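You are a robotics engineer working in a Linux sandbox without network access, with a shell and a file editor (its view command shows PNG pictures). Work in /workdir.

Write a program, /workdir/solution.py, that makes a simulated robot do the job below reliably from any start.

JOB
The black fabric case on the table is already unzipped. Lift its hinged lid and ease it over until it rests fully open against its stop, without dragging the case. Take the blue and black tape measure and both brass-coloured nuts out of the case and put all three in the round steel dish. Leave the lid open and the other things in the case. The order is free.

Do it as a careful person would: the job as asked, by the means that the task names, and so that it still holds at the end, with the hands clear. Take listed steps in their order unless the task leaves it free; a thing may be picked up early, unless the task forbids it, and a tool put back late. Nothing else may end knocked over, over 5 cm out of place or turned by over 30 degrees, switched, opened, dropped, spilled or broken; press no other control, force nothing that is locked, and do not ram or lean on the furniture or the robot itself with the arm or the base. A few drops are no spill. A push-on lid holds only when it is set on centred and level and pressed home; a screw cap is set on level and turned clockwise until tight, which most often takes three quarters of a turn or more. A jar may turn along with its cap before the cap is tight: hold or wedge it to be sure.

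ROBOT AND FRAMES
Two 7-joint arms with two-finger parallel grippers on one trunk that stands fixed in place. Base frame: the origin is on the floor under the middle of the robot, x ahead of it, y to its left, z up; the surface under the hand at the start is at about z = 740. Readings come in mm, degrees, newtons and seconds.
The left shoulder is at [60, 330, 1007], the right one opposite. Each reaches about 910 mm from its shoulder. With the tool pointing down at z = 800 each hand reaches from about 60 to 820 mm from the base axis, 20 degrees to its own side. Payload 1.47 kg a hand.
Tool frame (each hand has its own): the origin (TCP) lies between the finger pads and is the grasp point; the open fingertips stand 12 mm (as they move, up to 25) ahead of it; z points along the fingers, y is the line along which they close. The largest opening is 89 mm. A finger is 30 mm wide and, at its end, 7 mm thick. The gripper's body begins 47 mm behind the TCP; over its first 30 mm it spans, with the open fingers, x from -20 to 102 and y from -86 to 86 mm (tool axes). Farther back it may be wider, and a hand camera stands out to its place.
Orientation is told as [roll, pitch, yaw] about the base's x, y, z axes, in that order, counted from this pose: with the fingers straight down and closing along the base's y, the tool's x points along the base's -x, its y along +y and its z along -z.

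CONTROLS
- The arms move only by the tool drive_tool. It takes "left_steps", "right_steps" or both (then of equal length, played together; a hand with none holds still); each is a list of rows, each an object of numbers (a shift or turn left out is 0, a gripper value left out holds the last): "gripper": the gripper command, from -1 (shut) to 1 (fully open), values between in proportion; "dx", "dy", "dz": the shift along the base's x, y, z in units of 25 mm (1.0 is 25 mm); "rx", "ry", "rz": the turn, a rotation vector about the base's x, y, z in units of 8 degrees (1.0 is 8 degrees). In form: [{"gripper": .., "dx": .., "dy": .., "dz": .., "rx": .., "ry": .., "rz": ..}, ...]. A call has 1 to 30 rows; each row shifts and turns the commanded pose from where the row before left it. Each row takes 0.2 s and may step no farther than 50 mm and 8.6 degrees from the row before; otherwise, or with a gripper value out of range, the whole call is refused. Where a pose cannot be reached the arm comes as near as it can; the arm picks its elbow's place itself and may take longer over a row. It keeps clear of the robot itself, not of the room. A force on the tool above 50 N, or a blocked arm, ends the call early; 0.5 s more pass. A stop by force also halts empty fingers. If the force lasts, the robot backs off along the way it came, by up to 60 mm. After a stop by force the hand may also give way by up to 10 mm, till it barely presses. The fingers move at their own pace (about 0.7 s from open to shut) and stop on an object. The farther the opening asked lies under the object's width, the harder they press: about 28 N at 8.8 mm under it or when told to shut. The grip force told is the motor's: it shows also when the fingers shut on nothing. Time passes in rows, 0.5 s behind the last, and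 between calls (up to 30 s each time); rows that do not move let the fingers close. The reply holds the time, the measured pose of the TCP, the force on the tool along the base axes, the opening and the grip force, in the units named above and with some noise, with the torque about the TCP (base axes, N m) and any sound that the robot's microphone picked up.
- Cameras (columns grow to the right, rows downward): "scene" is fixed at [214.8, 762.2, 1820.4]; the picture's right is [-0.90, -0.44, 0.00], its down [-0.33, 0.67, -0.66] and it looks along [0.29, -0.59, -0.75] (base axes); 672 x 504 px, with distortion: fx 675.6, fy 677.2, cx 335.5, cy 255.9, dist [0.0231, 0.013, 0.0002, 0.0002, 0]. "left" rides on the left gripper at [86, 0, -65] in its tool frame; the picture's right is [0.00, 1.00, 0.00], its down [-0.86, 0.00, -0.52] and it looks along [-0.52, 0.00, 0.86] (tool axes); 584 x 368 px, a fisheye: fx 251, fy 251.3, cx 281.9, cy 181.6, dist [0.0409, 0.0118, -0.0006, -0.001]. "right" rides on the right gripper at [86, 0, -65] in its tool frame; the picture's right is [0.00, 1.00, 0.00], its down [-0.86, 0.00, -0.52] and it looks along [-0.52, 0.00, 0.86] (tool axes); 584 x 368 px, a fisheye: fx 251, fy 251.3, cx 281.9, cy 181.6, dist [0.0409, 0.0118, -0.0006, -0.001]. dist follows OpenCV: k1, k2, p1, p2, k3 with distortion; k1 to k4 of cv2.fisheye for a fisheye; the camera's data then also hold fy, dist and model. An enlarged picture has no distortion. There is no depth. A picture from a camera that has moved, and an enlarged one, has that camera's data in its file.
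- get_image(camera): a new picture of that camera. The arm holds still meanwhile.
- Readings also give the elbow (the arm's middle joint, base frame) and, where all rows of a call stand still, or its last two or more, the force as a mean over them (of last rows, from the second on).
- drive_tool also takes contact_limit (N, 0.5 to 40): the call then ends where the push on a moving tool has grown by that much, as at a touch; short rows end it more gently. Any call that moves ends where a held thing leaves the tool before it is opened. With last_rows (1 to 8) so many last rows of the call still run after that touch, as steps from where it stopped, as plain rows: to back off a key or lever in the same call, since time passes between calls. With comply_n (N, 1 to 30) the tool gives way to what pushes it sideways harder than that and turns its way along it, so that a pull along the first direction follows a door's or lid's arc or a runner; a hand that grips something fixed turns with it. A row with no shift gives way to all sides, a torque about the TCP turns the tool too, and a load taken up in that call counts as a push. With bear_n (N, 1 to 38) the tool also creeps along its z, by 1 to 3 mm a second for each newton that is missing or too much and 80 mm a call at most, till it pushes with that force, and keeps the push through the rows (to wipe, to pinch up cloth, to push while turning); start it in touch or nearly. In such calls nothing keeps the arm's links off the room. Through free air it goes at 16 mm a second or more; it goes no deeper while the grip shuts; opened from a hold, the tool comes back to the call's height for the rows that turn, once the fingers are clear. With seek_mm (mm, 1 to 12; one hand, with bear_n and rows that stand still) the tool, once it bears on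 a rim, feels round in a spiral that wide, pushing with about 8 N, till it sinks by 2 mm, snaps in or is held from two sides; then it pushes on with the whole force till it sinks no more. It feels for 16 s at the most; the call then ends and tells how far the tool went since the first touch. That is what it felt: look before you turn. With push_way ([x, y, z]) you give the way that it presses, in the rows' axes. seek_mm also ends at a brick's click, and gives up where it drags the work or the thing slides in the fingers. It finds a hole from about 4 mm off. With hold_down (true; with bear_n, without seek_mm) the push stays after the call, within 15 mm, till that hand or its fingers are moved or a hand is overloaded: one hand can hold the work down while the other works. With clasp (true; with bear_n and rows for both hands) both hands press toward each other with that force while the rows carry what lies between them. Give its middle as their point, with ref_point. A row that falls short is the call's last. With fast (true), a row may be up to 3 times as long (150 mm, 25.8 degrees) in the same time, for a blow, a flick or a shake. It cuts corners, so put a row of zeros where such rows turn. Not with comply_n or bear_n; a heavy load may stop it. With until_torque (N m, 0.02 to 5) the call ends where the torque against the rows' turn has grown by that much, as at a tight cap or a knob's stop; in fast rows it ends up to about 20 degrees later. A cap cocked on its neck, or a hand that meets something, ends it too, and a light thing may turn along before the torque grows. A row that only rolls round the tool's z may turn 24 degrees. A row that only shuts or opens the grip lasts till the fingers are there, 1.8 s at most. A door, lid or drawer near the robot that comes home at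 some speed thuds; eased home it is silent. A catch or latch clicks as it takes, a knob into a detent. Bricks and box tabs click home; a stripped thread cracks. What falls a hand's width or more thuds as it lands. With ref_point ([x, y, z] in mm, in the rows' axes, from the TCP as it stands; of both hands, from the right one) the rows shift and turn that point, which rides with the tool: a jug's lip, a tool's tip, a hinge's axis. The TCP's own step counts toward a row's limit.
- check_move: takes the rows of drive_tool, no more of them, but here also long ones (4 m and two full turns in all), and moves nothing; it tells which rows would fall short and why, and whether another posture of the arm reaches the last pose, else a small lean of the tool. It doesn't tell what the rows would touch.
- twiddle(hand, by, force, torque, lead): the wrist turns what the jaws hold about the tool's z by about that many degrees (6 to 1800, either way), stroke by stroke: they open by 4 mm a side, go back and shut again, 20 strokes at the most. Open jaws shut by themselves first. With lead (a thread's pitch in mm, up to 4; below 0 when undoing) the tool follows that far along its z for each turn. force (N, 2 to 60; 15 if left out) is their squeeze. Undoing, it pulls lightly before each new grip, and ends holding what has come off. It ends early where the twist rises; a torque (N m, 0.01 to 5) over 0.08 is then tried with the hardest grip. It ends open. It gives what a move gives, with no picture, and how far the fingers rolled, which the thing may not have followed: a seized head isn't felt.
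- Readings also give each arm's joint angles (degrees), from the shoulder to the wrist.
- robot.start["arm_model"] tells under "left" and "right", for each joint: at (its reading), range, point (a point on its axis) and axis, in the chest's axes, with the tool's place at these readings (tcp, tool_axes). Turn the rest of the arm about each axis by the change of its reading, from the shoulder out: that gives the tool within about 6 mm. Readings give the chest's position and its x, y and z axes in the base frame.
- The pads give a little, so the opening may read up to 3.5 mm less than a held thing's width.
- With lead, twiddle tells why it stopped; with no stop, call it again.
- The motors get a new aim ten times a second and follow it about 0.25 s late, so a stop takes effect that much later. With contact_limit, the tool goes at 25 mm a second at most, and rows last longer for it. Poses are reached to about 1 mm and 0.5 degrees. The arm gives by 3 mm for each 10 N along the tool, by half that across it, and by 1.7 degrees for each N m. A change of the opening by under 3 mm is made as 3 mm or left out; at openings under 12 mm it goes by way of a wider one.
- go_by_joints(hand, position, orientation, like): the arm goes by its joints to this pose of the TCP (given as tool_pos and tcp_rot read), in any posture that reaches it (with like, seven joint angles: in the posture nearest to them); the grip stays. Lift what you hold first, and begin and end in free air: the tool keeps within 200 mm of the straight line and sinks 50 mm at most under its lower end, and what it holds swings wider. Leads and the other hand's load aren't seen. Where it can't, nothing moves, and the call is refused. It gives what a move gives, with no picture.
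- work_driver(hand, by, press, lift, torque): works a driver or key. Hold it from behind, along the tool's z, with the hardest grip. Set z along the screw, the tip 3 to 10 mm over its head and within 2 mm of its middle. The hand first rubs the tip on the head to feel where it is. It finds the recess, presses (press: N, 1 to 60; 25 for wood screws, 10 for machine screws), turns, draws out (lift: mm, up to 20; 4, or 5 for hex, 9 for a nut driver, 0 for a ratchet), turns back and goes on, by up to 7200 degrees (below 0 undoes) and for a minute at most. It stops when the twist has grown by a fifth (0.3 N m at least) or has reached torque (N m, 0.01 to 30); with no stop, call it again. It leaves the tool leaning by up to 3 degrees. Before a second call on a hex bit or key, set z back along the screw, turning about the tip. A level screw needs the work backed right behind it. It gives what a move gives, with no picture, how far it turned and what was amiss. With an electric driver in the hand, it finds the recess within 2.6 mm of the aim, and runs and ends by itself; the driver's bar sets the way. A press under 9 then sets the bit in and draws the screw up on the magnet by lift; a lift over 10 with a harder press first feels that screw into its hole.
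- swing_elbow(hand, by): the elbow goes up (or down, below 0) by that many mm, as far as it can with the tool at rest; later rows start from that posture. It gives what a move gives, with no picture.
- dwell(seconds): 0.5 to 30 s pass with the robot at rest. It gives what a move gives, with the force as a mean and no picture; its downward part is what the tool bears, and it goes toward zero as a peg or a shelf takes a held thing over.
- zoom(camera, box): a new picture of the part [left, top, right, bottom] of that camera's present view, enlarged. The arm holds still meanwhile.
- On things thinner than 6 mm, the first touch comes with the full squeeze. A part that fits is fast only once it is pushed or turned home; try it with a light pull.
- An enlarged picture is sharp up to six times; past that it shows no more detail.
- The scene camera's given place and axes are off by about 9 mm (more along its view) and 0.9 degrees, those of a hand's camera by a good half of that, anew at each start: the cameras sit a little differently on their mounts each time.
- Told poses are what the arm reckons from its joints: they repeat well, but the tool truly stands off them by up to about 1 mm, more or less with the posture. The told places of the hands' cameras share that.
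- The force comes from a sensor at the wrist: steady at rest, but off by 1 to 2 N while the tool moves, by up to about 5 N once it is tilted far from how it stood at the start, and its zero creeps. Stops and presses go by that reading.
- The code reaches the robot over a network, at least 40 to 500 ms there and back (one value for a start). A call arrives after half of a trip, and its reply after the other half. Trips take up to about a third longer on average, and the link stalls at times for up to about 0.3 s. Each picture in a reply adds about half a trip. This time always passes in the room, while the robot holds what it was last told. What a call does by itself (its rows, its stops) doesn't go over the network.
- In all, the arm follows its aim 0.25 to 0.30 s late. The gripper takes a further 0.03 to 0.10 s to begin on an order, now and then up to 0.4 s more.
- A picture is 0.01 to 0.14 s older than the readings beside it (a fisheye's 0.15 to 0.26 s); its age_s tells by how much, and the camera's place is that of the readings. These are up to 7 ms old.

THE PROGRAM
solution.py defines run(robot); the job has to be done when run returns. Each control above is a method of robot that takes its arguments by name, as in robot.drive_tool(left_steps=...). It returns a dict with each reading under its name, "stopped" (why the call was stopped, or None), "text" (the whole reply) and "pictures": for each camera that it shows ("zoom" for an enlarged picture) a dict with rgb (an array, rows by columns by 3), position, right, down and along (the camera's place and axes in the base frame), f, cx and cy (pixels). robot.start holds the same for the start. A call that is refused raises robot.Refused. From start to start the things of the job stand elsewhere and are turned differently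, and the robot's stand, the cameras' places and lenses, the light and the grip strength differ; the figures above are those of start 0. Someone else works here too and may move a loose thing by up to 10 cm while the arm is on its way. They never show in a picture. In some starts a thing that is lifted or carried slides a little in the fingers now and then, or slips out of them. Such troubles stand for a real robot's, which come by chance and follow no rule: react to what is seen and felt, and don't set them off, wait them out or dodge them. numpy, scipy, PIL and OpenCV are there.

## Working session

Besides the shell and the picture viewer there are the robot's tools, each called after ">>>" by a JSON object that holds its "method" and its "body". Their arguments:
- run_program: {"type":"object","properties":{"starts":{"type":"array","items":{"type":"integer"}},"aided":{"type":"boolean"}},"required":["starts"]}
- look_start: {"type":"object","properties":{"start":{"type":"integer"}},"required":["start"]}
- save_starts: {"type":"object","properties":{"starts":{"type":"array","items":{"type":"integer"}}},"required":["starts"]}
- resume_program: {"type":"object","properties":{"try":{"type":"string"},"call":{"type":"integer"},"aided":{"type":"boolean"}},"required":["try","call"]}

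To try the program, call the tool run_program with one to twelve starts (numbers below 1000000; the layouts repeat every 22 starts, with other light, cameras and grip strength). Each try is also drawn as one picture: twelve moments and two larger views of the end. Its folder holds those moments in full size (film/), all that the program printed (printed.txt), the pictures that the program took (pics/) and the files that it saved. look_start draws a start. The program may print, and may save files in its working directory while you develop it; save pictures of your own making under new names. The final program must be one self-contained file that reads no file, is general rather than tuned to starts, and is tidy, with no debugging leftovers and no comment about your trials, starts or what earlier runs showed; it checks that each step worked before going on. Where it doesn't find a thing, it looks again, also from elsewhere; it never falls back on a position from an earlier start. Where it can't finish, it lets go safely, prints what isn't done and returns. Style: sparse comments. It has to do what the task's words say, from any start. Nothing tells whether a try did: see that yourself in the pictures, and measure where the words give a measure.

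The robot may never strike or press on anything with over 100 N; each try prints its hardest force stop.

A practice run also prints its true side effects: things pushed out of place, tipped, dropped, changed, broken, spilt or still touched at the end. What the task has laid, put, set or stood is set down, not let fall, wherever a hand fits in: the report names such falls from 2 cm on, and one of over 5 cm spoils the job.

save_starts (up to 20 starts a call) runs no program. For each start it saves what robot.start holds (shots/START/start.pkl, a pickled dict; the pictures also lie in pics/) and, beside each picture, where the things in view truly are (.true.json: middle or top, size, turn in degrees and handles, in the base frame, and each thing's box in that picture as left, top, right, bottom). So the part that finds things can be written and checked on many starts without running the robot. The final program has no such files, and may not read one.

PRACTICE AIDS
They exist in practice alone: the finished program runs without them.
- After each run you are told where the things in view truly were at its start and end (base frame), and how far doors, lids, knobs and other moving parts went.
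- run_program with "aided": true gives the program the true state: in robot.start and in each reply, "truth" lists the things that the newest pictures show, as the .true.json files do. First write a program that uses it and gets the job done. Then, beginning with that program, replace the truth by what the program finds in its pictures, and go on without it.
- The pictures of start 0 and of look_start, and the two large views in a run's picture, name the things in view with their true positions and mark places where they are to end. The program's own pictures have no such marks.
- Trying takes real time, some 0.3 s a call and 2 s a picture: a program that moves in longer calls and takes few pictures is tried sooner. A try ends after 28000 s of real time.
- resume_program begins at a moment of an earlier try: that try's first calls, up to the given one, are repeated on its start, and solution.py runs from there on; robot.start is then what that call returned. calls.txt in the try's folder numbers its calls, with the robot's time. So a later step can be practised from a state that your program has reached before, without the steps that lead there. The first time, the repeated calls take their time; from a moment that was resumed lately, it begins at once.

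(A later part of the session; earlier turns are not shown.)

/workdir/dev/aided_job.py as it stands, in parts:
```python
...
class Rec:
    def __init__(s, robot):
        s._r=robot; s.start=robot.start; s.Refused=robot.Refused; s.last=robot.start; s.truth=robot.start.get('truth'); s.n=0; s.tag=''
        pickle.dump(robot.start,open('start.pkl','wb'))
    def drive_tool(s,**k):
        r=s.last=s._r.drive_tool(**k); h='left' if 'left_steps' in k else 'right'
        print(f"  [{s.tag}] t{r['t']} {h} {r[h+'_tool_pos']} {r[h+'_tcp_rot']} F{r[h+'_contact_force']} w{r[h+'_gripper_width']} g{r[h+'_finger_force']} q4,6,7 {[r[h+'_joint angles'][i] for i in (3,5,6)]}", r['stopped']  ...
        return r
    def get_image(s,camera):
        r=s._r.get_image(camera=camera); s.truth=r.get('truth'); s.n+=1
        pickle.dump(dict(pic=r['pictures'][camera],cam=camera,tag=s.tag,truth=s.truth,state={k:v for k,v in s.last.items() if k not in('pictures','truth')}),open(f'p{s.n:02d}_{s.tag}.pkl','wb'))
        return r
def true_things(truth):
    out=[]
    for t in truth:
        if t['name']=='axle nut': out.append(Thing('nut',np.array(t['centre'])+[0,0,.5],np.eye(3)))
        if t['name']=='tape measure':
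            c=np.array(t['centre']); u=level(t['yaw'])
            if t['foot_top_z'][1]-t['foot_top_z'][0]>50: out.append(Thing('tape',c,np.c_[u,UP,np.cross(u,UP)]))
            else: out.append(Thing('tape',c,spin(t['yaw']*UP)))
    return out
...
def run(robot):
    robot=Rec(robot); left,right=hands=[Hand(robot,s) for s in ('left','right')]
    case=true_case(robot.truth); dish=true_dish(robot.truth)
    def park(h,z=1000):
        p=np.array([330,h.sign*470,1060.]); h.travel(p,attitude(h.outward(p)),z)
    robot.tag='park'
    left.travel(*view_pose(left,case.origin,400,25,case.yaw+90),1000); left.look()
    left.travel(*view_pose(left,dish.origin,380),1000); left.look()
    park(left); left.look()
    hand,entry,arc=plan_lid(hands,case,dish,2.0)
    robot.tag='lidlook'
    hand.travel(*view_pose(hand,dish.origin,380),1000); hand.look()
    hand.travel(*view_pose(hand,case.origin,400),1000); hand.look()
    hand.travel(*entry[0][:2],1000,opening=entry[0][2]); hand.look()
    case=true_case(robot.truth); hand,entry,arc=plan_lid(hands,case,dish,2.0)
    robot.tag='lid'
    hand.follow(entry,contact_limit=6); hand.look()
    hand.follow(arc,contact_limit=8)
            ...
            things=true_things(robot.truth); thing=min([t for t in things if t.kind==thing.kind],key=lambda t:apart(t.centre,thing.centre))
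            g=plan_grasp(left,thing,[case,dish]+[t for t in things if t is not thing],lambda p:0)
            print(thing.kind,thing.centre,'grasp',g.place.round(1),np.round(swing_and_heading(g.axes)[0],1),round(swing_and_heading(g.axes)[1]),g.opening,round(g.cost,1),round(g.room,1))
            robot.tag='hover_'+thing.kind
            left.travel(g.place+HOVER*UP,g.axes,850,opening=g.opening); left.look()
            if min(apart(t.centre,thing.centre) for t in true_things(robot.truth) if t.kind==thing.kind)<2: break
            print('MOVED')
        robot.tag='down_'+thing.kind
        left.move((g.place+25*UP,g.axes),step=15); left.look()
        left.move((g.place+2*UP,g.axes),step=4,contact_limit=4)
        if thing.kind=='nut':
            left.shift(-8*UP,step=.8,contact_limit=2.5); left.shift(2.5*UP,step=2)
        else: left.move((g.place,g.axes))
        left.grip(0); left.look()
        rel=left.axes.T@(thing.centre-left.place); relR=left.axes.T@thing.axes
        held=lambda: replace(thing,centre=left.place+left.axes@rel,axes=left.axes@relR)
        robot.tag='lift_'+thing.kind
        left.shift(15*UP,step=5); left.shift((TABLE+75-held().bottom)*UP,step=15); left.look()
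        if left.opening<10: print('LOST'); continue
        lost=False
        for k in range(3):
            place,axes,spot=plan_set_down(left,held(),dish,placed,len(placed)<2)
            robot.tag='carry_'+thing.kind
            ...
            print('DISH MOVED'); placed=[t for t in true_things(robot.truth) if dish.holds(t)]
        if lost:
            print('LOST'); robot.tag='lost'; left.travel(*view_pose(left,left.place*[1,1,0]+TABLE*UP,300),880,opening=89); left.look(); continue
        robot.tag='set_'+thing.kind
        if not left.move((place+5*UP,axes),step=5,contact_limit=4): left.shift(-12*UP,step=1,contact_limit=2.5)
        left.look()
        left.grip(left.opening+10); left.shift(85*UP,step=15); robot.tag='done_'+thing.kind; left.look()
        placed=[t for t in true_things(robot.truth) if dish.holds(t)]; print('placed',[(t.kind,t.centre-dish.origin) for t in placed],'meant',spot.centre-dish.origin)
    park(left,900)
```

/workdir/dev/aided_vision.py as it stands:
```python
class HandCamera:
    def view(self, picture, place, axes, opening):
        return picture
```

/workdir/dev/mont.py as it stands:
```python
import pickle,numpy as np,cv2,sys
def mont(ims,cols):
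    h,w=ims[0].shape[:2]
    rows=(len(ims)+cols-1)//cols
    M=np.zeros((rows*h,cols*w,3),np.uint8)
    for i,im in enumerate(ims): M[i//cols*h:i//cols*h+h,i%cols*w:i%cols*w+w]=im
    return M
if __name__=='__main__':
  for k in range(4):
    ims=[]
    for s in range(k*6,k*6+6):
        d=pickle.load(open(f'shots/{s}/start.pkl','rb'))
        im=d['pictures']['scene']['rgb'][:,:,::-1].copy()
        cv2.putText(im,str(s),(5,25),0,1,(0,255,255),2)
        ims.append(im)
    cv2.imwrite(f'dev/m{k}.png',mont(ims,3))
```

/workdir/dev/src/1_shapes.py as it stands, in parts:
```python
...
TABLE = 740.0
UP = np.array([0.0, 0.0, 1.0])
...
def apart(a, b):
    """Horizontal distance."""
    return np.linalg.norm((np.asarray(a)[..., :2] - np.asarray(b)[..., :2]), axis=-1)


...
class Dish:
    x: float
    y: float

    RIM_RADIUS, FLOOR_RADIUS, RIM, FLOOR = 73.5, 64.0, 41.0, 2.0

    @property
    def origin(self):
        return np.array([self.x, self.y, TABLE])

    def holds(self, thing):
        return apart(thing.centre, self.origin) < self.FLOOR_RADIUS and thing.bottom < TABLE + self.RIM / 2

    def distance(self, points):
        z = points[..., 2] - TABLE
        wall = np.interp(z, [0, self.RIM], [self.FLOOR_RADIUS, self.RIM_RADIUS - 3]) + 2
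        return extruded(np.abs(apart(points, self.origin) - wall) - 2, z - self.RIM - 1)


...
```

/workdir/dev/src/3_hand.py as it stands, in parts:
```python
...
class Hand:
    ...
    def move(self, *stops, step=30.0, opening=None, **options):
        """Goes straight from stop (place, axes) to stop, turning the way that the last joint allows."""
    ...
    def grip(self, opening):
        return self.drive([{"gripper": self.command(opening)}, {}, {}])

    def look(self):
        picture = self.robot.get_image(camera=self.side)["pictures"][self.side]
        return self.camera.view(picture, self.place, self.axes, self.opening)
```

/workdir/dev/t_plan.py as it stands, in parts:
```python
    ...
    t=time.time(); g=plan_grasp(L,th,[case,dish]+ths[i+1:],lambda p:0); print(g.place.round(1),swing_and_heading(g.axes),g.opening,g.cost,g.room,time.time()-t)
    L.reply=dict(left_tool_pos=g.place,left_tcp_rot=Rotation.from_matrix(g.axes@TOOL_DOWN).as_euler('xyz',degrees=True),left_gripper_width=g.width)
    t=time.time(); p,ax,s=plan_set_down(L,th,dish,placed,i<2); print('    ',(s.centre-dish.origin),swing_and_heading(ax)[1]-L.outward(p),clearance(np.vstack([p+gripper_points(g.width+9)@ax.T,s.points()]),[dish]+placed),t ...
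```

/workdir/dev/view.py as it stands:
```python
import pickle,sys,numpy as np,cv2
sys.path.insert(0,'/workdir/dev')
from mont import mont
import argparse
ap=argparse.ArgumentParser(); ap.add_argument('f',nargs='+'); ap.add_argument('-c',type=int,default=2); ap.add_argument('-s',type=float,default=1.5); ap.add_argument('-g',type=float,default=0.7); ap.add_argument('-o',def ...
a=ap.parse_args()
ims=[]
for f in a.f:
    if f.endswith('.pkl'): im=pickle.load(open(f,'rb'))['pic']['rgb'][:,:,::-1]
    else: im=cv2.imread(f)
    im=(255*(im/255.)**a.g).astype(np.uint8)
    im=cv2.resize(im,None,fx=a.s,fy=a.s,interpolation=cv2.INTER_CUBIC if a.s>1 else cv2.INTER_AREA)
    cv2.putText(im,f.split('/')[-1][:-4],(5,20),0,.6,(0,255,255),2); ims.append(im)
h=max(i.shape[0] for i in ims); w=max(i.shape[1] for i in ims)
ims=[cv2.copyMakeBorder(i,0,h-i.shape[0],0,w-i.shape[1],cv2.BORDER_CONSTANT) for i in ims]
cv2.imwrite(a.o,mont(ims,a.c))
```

```bash
cd /workdir; R=runs/007_start11; sed 's/stopped in row \([0-9]*\) (.*changed by.*/TOUCH \1/' $R/printed.txt | head -42 | cut -c1-190; python3 dev/view.py $(ls $R/p*.pkl | sed -n '1,3p;5,8p;13,18p;22,24p;30,33p') -s .8 -c 4 -g .8
```

```text
  [park] t5.4 left [631.8, 292.4, 1006.5] [17.2, 27.2, 170.8] F[0.8, -1.5, 0.1] w88.8 g0.1 q4,6,7 [113.4, 48.0, -43.3] 
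  [park] t8.9 left [292.1, 245.1, 1029.3] [-0.1, 20.7, 160.1] F[1.2, -0.6, 0.6] w88.8 g0.0 q4,6,7 [159.6, 69.6, 11.1] 
  [park] t12.1 left [330.2, 470.3, 1060.5] [0.3, -0.5, -152.7] F[0.2, -0.5, 0.6] w88.8 g0.1 q4,6,7 [131.2, 86.2, 19.9] 
  [lidlook] t16.9 right [321.4, 174.4, 1029.6] [-0.1, 20.1, -117.6] F[0.0, -0.6, 0.7] w88.8 g0.0 q4,6,7 [110.3, 47.0, 1.3] 
  [lidlook] t20.6 right [683.0, 113.3, 1040.2] [-0.1, 29.7, -144.3] F[-0.5, 0.3, 0.8] w88.8 g0.1 q4,6,7 [61.0, 50.3, 2.7] 
  [lidlook] t23.7 right [538.4, 153.6, 952.3] [39.7, 38.2, -141.0] F[-0.3, -0.6, 0.0] w58.0 g0.0 q4,6,7 [87.9, 54.6, 64.7] 
  [lid] t29.4 right [613.6, 125.1, 899.4] [39.4, 37.6, -141.2] F[-0.3, -0.5, 0.0] w58.0 g0.0 q4,6,7 [83.5, 45.4, 63.4] 
  [lid] t37.6 right [644.5, -21.5, 927.3] [-24.1, 41.9, 175.3] F[-0.5, -0.4, 0.4] w28.1 g0.1 q4,6,7 [117.2, -8.2, 58.8] 
  [lid] t45.1 right [669.6, -134.6, 830.4] [-57.7, 28.0, 155.4] F[-0.7, -1.0, 0.7] w46.0 g0.2 q4,6,7 [110.6, -30.5, 66.9] 
  [lid] t51.8 right [680.1, -186.6, 814.7] [-57.7, 27.9, 155.5] F[-0.5, -0.4, 1.1] w52.0 g0.1 q4,6,7 [102.2, -30.4, 80.0] 
  [lid] t53.9 right [679.9, -186.4, 924.2] [-57.6, 27.9, 155.5] F[-0.9, -0.6, 1.1] w52.0 g0.0 q4,6,7 [98.9, -34.8, 108.7] 
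Case(x=np.float64(717.9328529254905), y=np.float64(137.98001968104427), yaw=np.float64(12.094757077012101), angle=170.0)
  [lid] t59.4 right [330.0, -470.7, 1059.9] [-0.4, 0.2, 152.7] F[-0.1, -0.4, -0.3] w52.0 g0.0 q4,6,7 [108.6, -82.8, 149.6] 
  [look] t63.2 left [662.1, 152.8, 919.1] [0.0, 20.1, 163.8] F[1.3, -0.3, 0.6] w88.8 g0.1 q4,6,7 [106.0, 34.4, -8.3] 
  [look] t65.6 left [699.6, 229.8, 882.0] [22.2, 18.8, 171.4] F[1.0, -1.8, -0.2] w88.8 g0.2 q4,6,7 [96.4, 45.9, -38.0] 
  [look] t69.1 left [657.4, 81.3, 882.0] [-22.0, 18.7, 157.1] F[1.2, 0.6, 0.4] w88.8 g0.0 q4,6,7 [99.0, 36.5, 14.0] 
tape [735. 139. 776.] grasp [734.2 138.9 788. ] [ 0.7 -3.9  0. ] 10 62 1.9 12.4
  [hover_tape] t72.7 left [733.9, 137.1, 863.0] [0.0, 3.7, -170.1] F[0.6, 0.0, 0.1] w62.1 g0.1 q4,6,7 [57.5, 69.0, 17.3] 
  [down_tape] t75.0 left [734.6, 139.0, 813.0] [-0.1, 4.2, -170.1] F[0.3, -0.4, -0.1] w62.1 g0.1 q4,6,7 [61.6, 62.2, 16.7] 
  [down_tape] t77.7 left [733.6, 139.3, 789.9] [-0.2, 4.2, -170.0] F[0.5, -0.1, -0.3] w62.1 g0.0 q4,6,7 [62.8, 59.5, 16.5] 
  [down_tape] t79.0 left [734.6, 138.9, 788.4] [-0.1, 3.7, -170.0] F[0.5, 0.0, 0.4] w62.1 g0.0 q4,6,7 [61.3, 60.5, 16.5] 
  [down_tape] t80.9 left [734.4, 139.1, 788.4] [-0.1, 3.7, -170.0] F[-0.7, 0.0, 0.7] w32.0 g26.1 q4,6,7 [61.4, 60.5, 16.6] 
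  [lift_tape] t83.2 left [734.3, 138.5, 802.4] [-0.1, 3.6, -170.0] F[0.7, -0.5, -2.5] w32.0 g25.8 q4,6,7 [61.0, 62.0, 16.8] 
  [lift_tape] t84.9 left [734.3, 139.2, 861.9] [-0.1, 3.7, -170.1] F[0.1, -0.3, -2.8] w32.0 g26.0 q4,6,7 [57.7, 68.7, 17.7] 
  [carry_tape] t90.1 left [342.0, 200.0, 861.6] [-0.2, 3.6, 160.5] F[0.1, -0.4, -2.4] w32.0 g26.2 q4,6,7 [160.1, 42.3, 19.1] 
  [set_tape] t94.4 left [342.6, 199.3, 802.9] [0.2, 3.8, 160.1] F[0.0, -0.7, -2.4] w32.0 g25.9 q4,6,7 [163.6, 26.7, 16.4] TOUCH 14
  [set_tape] t96.8 left [342.7, 199.2, 803.2] [0.2, 3.8, 160.1] F[-0.1, -0.4, 0.0] w41.6 g0.1 q4,6,7 [163.5, 26.7, 16.4] 
  [set_tape] t99.1 left [341.9, 200.0, 888.2] [0.2, 3.8, 160.1] F[0.3, -0.5, -0.4] w41.6 g0.2 q4,6,7 [158.0, 48.0, 17.6] 
placed [('tape', array([ -5., -27.,  47.]))] meant [ -6.  -26.   35.5]
  [look] t102.7 left [662.2, 153.4, 918.9] [0.0, 19.9, 163.8] F[0.5, -0.8, 0.5] w88.8 g0.0 q4,6,7 [105.6, 35.6, -12.2] 
nut [705.  176.  748.5] grasp [705.  176.  768.5] [ 0. -0.  0.] -28 44 0.5 9.2
  [hover_nut] t105.2 left [705.4, 176.4, 843.5] [-0.1, 0.3, 151.4] F[0.5, -0.3, 0.1] w43.7 g0.1 q4,6,7 [70.9, 64.7, -24.6] 
  [down_nut] t107.6 left [705.3, 176.3, 794.5] [0.3, -0.2, 151.9] F[-0.3, -0.4, 0.6] w43.7 g0.1 q4,6,7 [71.9, 60.5, -25.6] 
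  [down_nut] t110.5 left [705.0, 175.3, 777.4] [-0.1, 0.1, 151.4] F[0.2, -0.6, 0.4] w43.7 g0.4 q4,6,7 [72.9, 58.0, -26.1] TOUCH 6
  [down_nut] t112.0 left [704.8, 175.6, 777.4] [-0.1, 0.1, 151.4] F[0.2, -0.2, 0.3] w43.7 g0.0 q4,6,7 [73.0, 58.0, -26.1] TOUCH 3
  [down_nut] t113.3 left [704.5, 175.7, 779.7] [-0.1, 0.1, 151.4] F[0.2, -0.2, 0.0] w43.7 g0.1 q4,6,7 [73.1, 58.1, -26.1] 
  [down_nut] t115.2 left [704.6, 175.6, 779.7] [-0.1, 0.1, 151.4] F[0.3, -0.3, -0.1] w0.0 g20.8 q4,6,7 [73.1, 58.1, -26.1] 
  [lift_nut] t117.4 left [704.1, 175.2, 794.7] [-0.1, 0.1, 151.4] F[0.2, 0.0, 0.1] w0.0 g20.6 q4,6,7 [72.9, 59.6, -25.8] 
  [lift_nut] t119.1 left [704.5, 176.0, 852.0] [-0.1, 0.1, 151.5] F[-0.1, -0.2, -0.2] w0.0 g20.7 q4,6,7 [70.4, 65.9, -24.6] 
LOST
  [look] t121.8 left [661.7, 155.1, 919.1] [-0.1, 19.8, 163.7] F[0.9, -0.4, 0.0] w88.3 g0.0 q4,6,7 [105.7, 35.5, -11.9] 
nut [678.  161.  748.5] grasp [678.  161.  768.5] [ 0. -0.  0.] -15 44 0.0 15.4
```

View /workdir/dev/v.png

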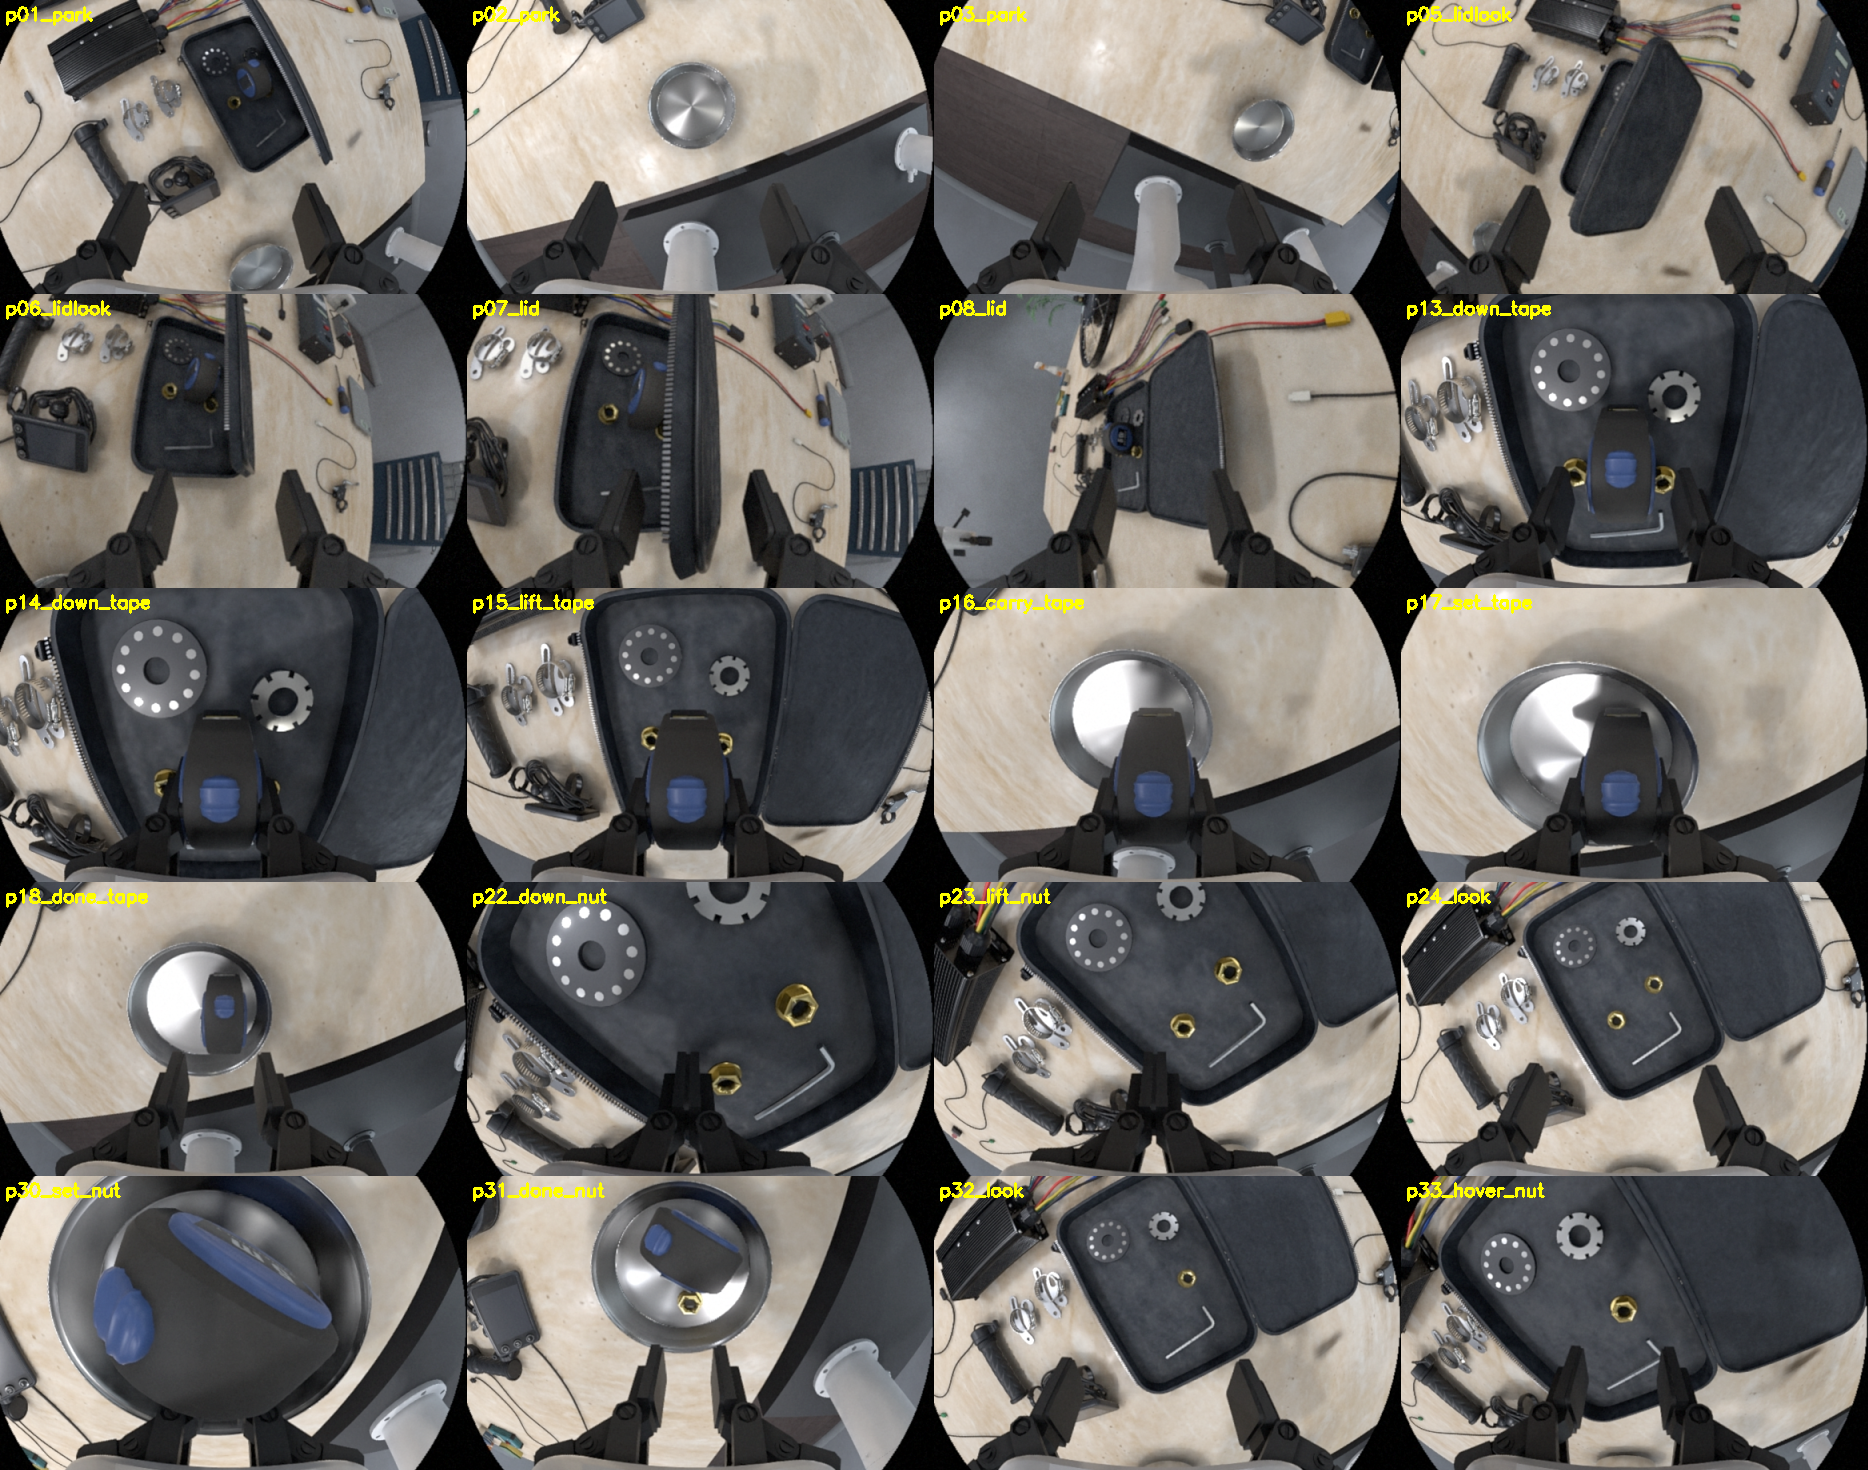

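```bash
cd /workdir; python3 - <<'E'
import pickle,glob
for f in sorted(glob.glob('runs/007_start11/p*.pkl'))[18:23]:
    d=pickle.load(open(f,'rb')); print(f,d['state']['left_tool_pos'],[(t['centre'],t['yaw']) for t in d['truth'] if t['name']=='axle nut'])
import re
s=open('dev/src/1_shapes.py').read()
s=s.replace("73.5, 64.0, 41.0, 2.0","73.5, 61.0, 41.0, 13.5").replace("np.interp(z, [0, self.RIM]","np.interp(z, [self.FLOOR, self.RIM]").replace("thing.bottom < TABLE + self.RIM / 2","thing.bottom < TABLE + self.FLOOR + 15")
open('dev/src/1_shapes.py','w').write(s)
s=open('dev/aided_job.py').read()
s=s.replace("r['stopped'] or '', *[l for l in r['text'].split('\\n') if not l.startswith(('t:','left','right','chest'))])","*[l.replace('the force on the tool changed by as much as was asked; the commanded pose now lies on the row\\'s line, as far along as the tool got','TOUCH') for l in r['text'].split('\\n') if not l.startswith(('t:','left','right','chest'))])")
s=s.replace("""        left.move((g.place+25*UP,g.axes),step=15); left.look()
""","""        left.move((g.place+(25 if thing.kind=='nut' else 50)*UP,g.axes),step=15); left.look()
        if min(apart(t.centre,thing.centre) for t in true_things(robot.truth) if t.kind==thing.kind)>2: print('MOVED LATE'); continue
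""")
s=s.replace("""        left.grip(0); left.look()
""","""        left.look()
        if min(apart(t.centre,thing.centre) for t in true_things(robot.truth) if t.kind==thing.kind)>2: print('MOVED VERY LATE'); continue
        left.grip(0); left.look()
""")
s=s.replace("""        pickle.dump(dict(pic""","""        for t in s.truth:
            if t['name'] in ('axle nut','tape measure','parts dish','zip case','kit hex key','spoke key','magnet disc'):
                key=(t['name'],*t['centre'])
                if not any(k[0]==key[0] and np.linalg.norm(np.subtract(k[1:],key[1:]))<2.5 for k in s.known):
                    s.known.append(key)
                    if s.n>8: print('TRUTH',s.n,s.tag,t['name'],t['centre'],t['yaw'],t['tilt'],t['foot_top_z'])
        pickle.dump(dict(pic""").replace("s.tag=''","s.tag=''; s.known=[]")
s=s.replace("""park(left,900)
""","""park(left,900); print('.'*2500)
""")
open('dev/aided_job.py','w').write(s)
E
cd dev; cat src/1_shapes.py aided_vision.py src/3_hand.py src/4_plan.py aided_job.py > ../solution.py
```

```text
runs/007_start11/p19_look.pkl [662.2, 153.4, 918.9] [([705.0, 176.0, 748.0], -90.0), ([711.0, 100.0, 748.0], -70.0)]
runs/007_start11/p20_hover_nut.pkl [705.4, 176.4, 843.5] [([705.0, 176.0, 748.0], -90.0), ([711.0, 100.0, 748.0], -70.0)]
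runs/007_start11/p21_down_nut.pkl [705.3, 176.3, 794.5] [([678.0, 161.0, 748.0], -88.0), ([711.0, 100.0, 748.0], -70.0)]
runs/007_start11/p22_down_nut.pkl [704.6, 175.6, 779.7] [([678.0, 161.0, 748.0], -88.0), ([711.0, 100.0, 748.0], -70.0)]
runs/007_start11/p23_lift_nut.pkl [704.5, 176.0, 852.0] [([678.0, 161.0, 748.0], -88.0), ([711.0, 100.0, 748.0], -70.0)]
```

>>> {"method": "run_program", "body": {"starts": [0,1,3,5,7,16], "aided": true}}

```text
start 0: the program ran to its end; ended at 181 s after 106 calls; force stops 0; side effects: dish was pushed out of place; axle nut was dropped, not set down; axle nut was let fall 6 cm into its place; picture: runs/008_start0/film.png
truly, at the start (base frame, mm): case lid middle [776.0, 98.0, 845.0], turned to 49.6 degrees (shut 0.0, open 170.0); tape measure middle [785.0, 139.0, 776.0], turned 10.0 degrees; parts dish middle [336.0, 121.0, 761.0], turned -86.0 degrees; axle nut middle [755.0, 176.0, 748.0], turned -90.0 degrees; axle nut middle [761.0, 100.0, 748.0], turned -70.0 degrees
truly, at the end (base frame, mm): case lid middle [806.0, -40.0, 774.0], turned to 170.0 degrees (shut 0.0, open 170.0); tape measure middle [319.0, 112.0, 787.0], turned -76.0 degrees; parts dish middle [315.0, 126.0, 761.0], turned -122.0 degrees; axle nut middle [292.0, 87.0, 759.0], turned 145.0 degrees; axle nut middle [349.0, 119.0, 764.0], turned -110.0 degrees; plus key middle [616.0, 346.0, 785.0], slid to -0.0 (shut 0.0, open 2.0); power key middle [603.0, 344.0, 771.0], slid to -0.0 (shut 0.0, open 2.0); minus key middle [590.0, 342.0, 757.0], slid to -0.0 (shut 0.0, open 2.0); display lead middle [623.0, 439.0, 752.0]; handlebar display middle [633.0, 319.0, 767.0], turned -90.0 degrees
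truly, parts that move: case lid turns from 0 (shut) to 170 (open) degrees: 49.6 at the start, 49.6 to 170 on the way, 170 at the end; plus key slides from 0 (shut) to 2 (open) mm: -0 at the start, -0 to -0 on the way, -0 at the end; power key slides from 0 (shut) to 2 (open) mm: -0 at the start, -0 to -0 on the way, -0 at the end; minus key slides from 0 (shut) to 2 (open) mm: -0 at the start, -0 to -0 on the way, -0 at the end; left clamp screw turns from 0 (shut) to 360 (open) degrees: 0 at the start, 0 to 0 on the way, 0 at the end; throttle grip turns from 0 (shut) to 65 (open) degrees: -0 at the start, -0 to -0 on the way, -0 at the end; left clamp band turns from 0 (shut) to 15 (open) degrees: -0 at the start, -0 to -0 on the way, -0 at the end; right clamp screw turns from 0 (shut) to 360 (open) degrees: -0 at the start, -0 to -0 on the way, -0 at the end
....................................................................................................................................................................................................................................................................................................................................................................................................................................................................................................................................................................................................................................................................................................................................................................................................................................................................................................................................................................................................................................................................................................................................................................................................................................................................................................................................................................................................................................................................................................................................................................................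...............................................................................................................................................................................................................................................................................................................................................................................................................................................................................................................................................................................................................................................................................................................................................................................................................................................................................................................................................................................................................

start 1: the program ran to its end; ended at 151 s after 96 calls; force stops 0; side effects: axle nut was let fall 5 cm into its place; picture: runs/008_start1/film.png
truly, at the start (base frame, mm): case lid middle [776.0, 98.0, 845.0], turned to 49.6 degrees (shut 0.0, open 170.0); tape measure middle [785.0, 139.0, 776.0], turned 10.0 degrees; parts dish middle [473.0, -108.0, 761.0], turned 40.0 degrees; axle nut middle [755.0, 176.0, 748.0], turned -90.0 degrees; axle nut middle [761.0, 100.0, 748.0], turned -70.0 degrees
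truly, at the end (base frame, mm): case lid middle [806.0, -40.0, 774.0], turned to 170.0 degrees (shut 0.0, open 170.0); tape measure middle [476.0, -141.0, 787.0], turned 12.0 degrees; parts dish middle [473.0, -108.0, 761.0], turned 40.0 degrees; axle nut middle [438.0, -110.0, 759.0], turned -56.0 degrees; axle nut middle [479.0, -81.0, 759.0], turned -108.0 degrees; plus key middle [616.0, 346.0, 785.0], slid to -0.0 (shut 0.0, open 2.0); power key middle [603.0, 344.0, 771.0], slid to -0.0 (shut 0.0, open 2.0); minus key middle [590.0, 342.0, 757.0], slid to -0.0 (shut 0.0, open 2.0); display lead middle [623.0, 439.0, 752.0]; handlebar display middle [633.0, 319.0, 767.0], turned -90.0 degrees
truly, parts that move: case lid turns from 0 (shut) to 170 (open) degrees: 49.6 at the start, 49.6 to 170 on the way, 170 at the end; right clamp screw turns from 0 (shut) to 360 (open) degrees: -0 at the start, -0 to -0 on the way, -0 at the end; throttle grip turns from 0 (shut) to 65 (open) degrees: -0 at the start, -0 to -0 on the way, -0 at the end; left clamp band turns from 0 (shut) to 15 (open) degrees: -0 at the start, -0 to -0 on the way, -0 at the end; right clamp band turns from 0 (shut) to 15 (open) degrees: 0 at the start, 0 to 0 on the way, 0 at the end; plus key slides from 0 (shut) to 2 (open) mm: -0 at the start, -0 to -0 on the way, -0 at the end; power key slides from 0 (shut) to 2 (open) mm: -0 at the start, -0 to -0 on the way, -0 at the end; minus key slides from 0 (shut) to 2 (open) mm: -0 at the start, -0 to -0 on the way, -0 at the end
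................................................................................................................................................................................................................................................................................................................................................................................................................................................................................................................................................................................................................................................................................................................................................................................................................................................................................................................................................................................................................................................................................................................................................................................................................................................................................................................................................................................................................................................................................................................................................................................................................................................................................................................................................................................................................................................................................................................................................................................................................................................................................................................................................................................................................................................................................................................................................................................................................................................................................................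...................................................................................................

start 3: the program ran to its end; ended at 164 s after 96 calls; force stops 0; side effects: axle nut was dropped, not set down; axle nut was let fall 5 cm into its place; picture: runs/008_start3/film.png
truly, at the start (base frame, mm): case lid middle [776.0, 98.0, 845.0], turned to 49.6 degrees (shut 0.0, open 170.0); tape measure middle [785.0, 139.0, 776.0], turned 10.0 degrees; parts dish middle [377.0, 166.0, 761.0], turned -115.0 degrees; axle nut middle [755.0, 176.0, 748.0], turned -90.0 degrees; axle nut middle [761.0, 100.0, 748.0], turned -70.0 degrees
truly, at the end (base frame, mm): case lid middle [806.0, -40.0, 774.0], turned to 170.0 degrees (shut 0.0, open 170.0); tape measure middle [365.0, 186.0, 787.0], turned -68.0 degrees; parts dish middle [377.0, 166.0, 761.0], turned -115.0 degrees; axle nut middle [344.0, 155.0, 759.0], turned -46.0 degrees; axle nut middle [416.0, 188.0, 759.0], turned 151.0 degrees; plus key middle [616.0, 346.0, 785.0], slid to -0.0 (shut 0.0, open 2.0); power key middle [603.0, 344.0, 771.0], slid to -0.0 (shut 0.0, open 2.0); minus key middle [590.0, 342.0, 757.0], slid to -0.0 (shut 0.0, open 2.0); display lead middle [623.0, 439.0, 752.0]; handlebar display middle [633.0, 319.0, 767.0], turned -90.0 degrees
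truly, parts that move: case lid turns from 0 (shut) to 170 (open) degrees: 49.6 at the start, 49.6 to 170 on the way, 170 at the end; plus key slides from 0 (shut) to 2 (open) mm: -0 at the start, -0 to -0 on the way, -0 at the end; power key slides from 0 (shut) to 2 (open) mm: -0 at the start, -0 to -0 on the way, -0 at the end; minus key slides from 0 (shut) to 2 (open) mm: -0 at the start, -0 to -0 on the way, -0 at the end; left clamp screw turns from 0 (shut) to 360 (open) degrees: 0 at the start, 0 to 0 on the way, 0 at the end; right clamp screw turns from 0 (shut) to 360 (open) degrees: -0 at the start, -0 to -0 on the way, -0 at the end; throttle grip turns from 0 (shut) to 65 (open) degrees: -0 at the start, -0 to -0 on the way, -0 at the end; left clamp band turns from 0 (shut) to 15 (open) degrees: -0 at the start, -0 to -0 on the way, -0 at the end
....................................................................................................................................................................................................................................................................................................................................................................................................................................................................................................................................................................................................................................................................................................................................................................................................................................................................................................................................................................................................................................................................................................................................................................................................................................................................................................................................................................................................................................................................................................................................................................................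...............................................................................................................................................................................................................................................................................................................................................................................................................................................................................................................................................................................................................................................................................................................................................................................................................................................................................................................................................................................................................

start 5: the program ran to its end; ended at 177 s after 122 calls; force stops 0; side effects: none; picture: runs/008_start5/film.png
truly, at the start (base frame, mm): case lid middle [726.0, 98.0, 845.0], turned to 49.6 degrees (shut 0.0, open 170.0); tape measure middle [735.0, 139.0, 776.0], turned 10.0 degrees; parts dish middle [445.0, 78.0, 761.0], turned 175.0 degrees; axle nut middle [705.0, 176.0, 748.0], turned -90.0 degrees; axle nut middle [711.0, 100.0, 748.0], turned -70.0 degrees; plus key middle [566.0, 346.0, 785.0], slid to -0.0 (shut 0.0, open 2.0); power key middle [553.0, 344.0, 771.0], slid to -0.0 (shut 0.0, open 2.0); handlebar display middle [583.0, 319.0, 767.0], turned -90.0 degrees; minus key middle [540.0, 342.0, 757.0], slid to -0.0 (shut 0.0, open 2.0); display lead middle [573.0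, 439.0, 752.0]; kit hex key middle [640.0, 121.0, 745.0], turned -70.0 degrees
truly, at the end (base frame, mm): case lid middle [756.0, -40.0, 774.0], turned to 170.0 degrees (shut 0.0, open 170.0); tape measure middle [428.0, 95.0, 787.0], turned -59.0 degrees; parts dish middle [441.0, 75.0, 761.0], turned 168.0 degrees; axle nut middle [391.0, 75.0, 759.0], turned -109.0 degrees; axle nut middle [470.0, 60.0, 759.0], turned -94.0 degrees; plus key middle [566.0, 346.0, 785.0], slid to -0.0 (shut 0.0, open 2.0); power key middle [553.0, 344.0, 771.0], slid to -0.0 (shut 0.0, open 2.0); minus key middle [540.0, 342.0, 757.0], slid to -0.0 (shut 0.0, open 2.0); display lead middle [573.0, 439.0, 752.0]; handlebar display middle [583.0, 319.0, 767.0], turned -90.0 degrees; throttle grip middle [655.0, 431.0, 760.0], turned to -0.0 degrees (shut 0.0, open 65.0)
truly, parts that move: case lid turns from 0 (shut) to 170 (open) degrees: 49.6 at the start, 49.6 to 170 on the way, 170 at the end; plus key slides from 0 (shut) to 2 (open) mm: -0 at the start, -0 to -0 on the way, -0 at the end; power key slides from 0 (shut) to 2 (open) mm: -0 at the start, -0 to -0 on the way, -0 at the end; minus key slides from 0 (shut) to 2 (open) mm: -0 at the start, -0 to -0 on the way, -0 at the end; left clamp screw turns from 0 (shut) to 360 (open) degrees: 0 at the start, 0 to 0 on the way, 0 at the end; right clamp screw turns from 0 (shut) to 360 (open) degrees: -0 at the start, -0 to -0 on the way, -0 at the end; throttle grip turns from 0 (shut) to 65 (open) degrees: -0 at the start, -0 to -0 on the way, -0 at the end; left clamp band turns from 0 (shut) to 15 (open) degrees: -0 at the start, -0 to -0 on the way, -0 at the end
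................................................................................................................................................................................................................................................................................................................................................................................................................................................................................................................................................................................................................................................................................................................................................................................................................................................................................................................................................................................................................................................................................................................................................................................................................................................................................................................................................................................................................................................................................................................................................................................................................................................................................................................................................................................................................................................................................................................................................................................................................................................................................................................................................................................................................................................................................................................................................................................................................................................................................................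...................................................................................................

start 7: the program ran to its end; ended at 171 s after 116 calls; force stops 0; side effects: none; picture: runs/008_start7/film.png
truly, at the start (base frame, mm): case lid middle [776.0, 99.0, 845.0], turned to 49.6 degrees (shut 0.0, open 170.0); tape measure middle [785.0, 140.0, 776.0], turned 10.0 degrees; parts dish middle [411.0, 292.0, 761.0], turned -121.0 degrees; axle nut middle [755.0, 176.0, 748.0], turned -90.0 degrees; axle nut middle [761.0, 101.0, 748.0], turned -70.0 degrees
truly, at the end (base frame, mm): case lid middle [806.0, -40.0, 774.0], turned to 170.0 degrees (shut 0.0, open 170.0); tape measure middle [397.0, 274.0, 787.0], turned -2.0 degrees; parts dish middle [411.0, 292.0, 761.0], turned -121.0 degrees; axle nut middle [392.0, 323.0, 759.0], turned -110.0 degrees; axle nut middle [437.0, 309.0, 764.0], turned 164.0 degrees; plus key middle [616.0, 346.0, 785.0], slid to -0.0 (shut 0.0, open 2.0); power key middle [603.0, 344.0, 771.0], slid to -0.0 (shut 0.0, open 2.0); minus key middle [590.0, 343.0, 757.0], slid to -0.0 (shut 0.0, open 2.0); display lead middle [623.0, 439.0, 752.0]; handlebar display middle [633.0, 319.0, 767.0], turned -90.0 degrees
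truly, parts that move: case lid turns from 0 (shut) to 170 (open) degrees: 49.6 at the start, 49.6 to 170 on the way, 170 at the end; plus key slides from 0 (shut) to 2 (open) mm: -0 at the start, -0 to -0 on the way, -0 at the end; power key slides from 0 (shut) to 2 (open) mm: -0 at the start, -0 to -0 on the way, -0 at the end; minus key slides from 0 (shut) to 2 (open) mm: -0 at the start, -0 to -0 on the way, -0 at the end; throttle grip turns from 0 (shut) to 65 (open) degrees: -0 at the start, -0 to -0 on the way, -0 at the end; left clamp band turns from 0 (shut) to 15 (open) degrees: -0 at the start, -0 to -0 on the way, -0 at the end; right clamp screw turns from 0 (shut) to 360 (open) degrees: -0 at the start, -0 to -0 on the way, -0 at the end; zip slider slides from 0 (shut) to 197 (open) mm: 197 at the start, 197 to 197 on the way, 197 at the end
......................................................................................................................................................................................................................................................................................................................................................................................................................................................................................................................................................................................................................................................................................................................................................................................................................................................................................................................................................................................................................................................................................................................................................................................................................................................................................................................................................................................................................................................................................................................................................................................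.............................................................................................................................................................................................................................................................................................................................................................................................................................................................................................................................................................................................................................................................................................................................................................................................................................................................................................................................................................................................................

start 16: the program ran to its end; ended at 161 s after 96 calls; force stops 0; side effects: axle nut was dropped, not set down; axle nut was let fall 6 cm into its place; picture: runs/008_start16/film.png
truly, at the start (base frame, mm): case lid middle [776.0, 98.0, 845.0], turned to 49.6 degrees (shut 0.0, open 170.0); tape measure middle [785.0, 139.0, 776.0], turned 10.0 degrees; parts dish middle [516.0, 115.0, 761.0], turned 3.0 degrees; axle nut middle [755.0, 176.0, 748.0], turned -90.0 degrees; axle nut middle [761.0, 100.0, 748.0], turned -70.0 degrees
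truly, at the end (base frame, mm): case lid middle [806.0, -39.0, 774.0], turned to 170.0 degrees (shut 0.0, open 170.0); tape measure middle [493.0, 123.0, 787.0], turned -70.0 degrees; parts dish middle [516.0, 115.0, 761.0], turned 3.0 degrees; axle nut middle [479.0, 83.0, 759.0], turned -119.0 degrees; axle nut middle [547.0, 137.0, 759.0], turned 154.0 degrees; plus key middle [616.0, 346.0, 785.0], slid to -0.0 (shut 0.0, open 2.0); power key middle [603.0, 344.0, 771.0], slid to -0.0 (shut 0.0, open 2.0); minus key middle [590.0, 342.0, 757.0], slid to -0.0 (shut 0.0, open 2.0); display lead middle [623.0, 439.0, 752.0]; handlebar display middle [633.0, 319.0, 767.0], turned -90.0 degrees
truly, parts that move: case lid turns from 0 (shut) to 170 (open) degrees: 49.6 at the start, 49.6 to 170 on the way, 170 at the end; plus key slides from 0 (shut) to 2 (open) mm: -0 at the start, -0 to -0 on the way, -0 at the end; power key slides from 0 (shut) to 2 (open) mm: -0 at the start, -0 to -0 on the way, -0 at the end; left clamp screw turns from 0 (shut) to 360 (open) degrees: 0 at the start, 0 to 0 on the way, 0 at the end; right clamp screw turns from 0 (shut) to 360 (open) degrees: -0 at the start, -0 to -0 on the way, -0 at the end; throttle grip turns from 0 (shut) to 65 (open) degrees: -0 at the start, -0 to -0 on the way, -0 at the end; left clamp band turns from 0 (shut) to 15 (open) degrees: -0 at the start, -0 to -0 on the way, -0 at the end; minus key slides from 0 (shut) to 2 (open) mm: -0 at the start, -0 to -0 on the way, -0 at the end
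................................................................................................................................................................................................................................................................................................................................................................................................................................................................................................................................................................................................................................................................................................................................................................................................................................................................................................................................................................................................................................................................................................................................................................................................................................................................................................................................................................................................................................................................................................................................................................................................................................................................................................................................................................................................................................................................................................................................................................................................................................................................................................................................................................................................................................................................................................................................................................................................................................................................................................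...................................................................................................
```

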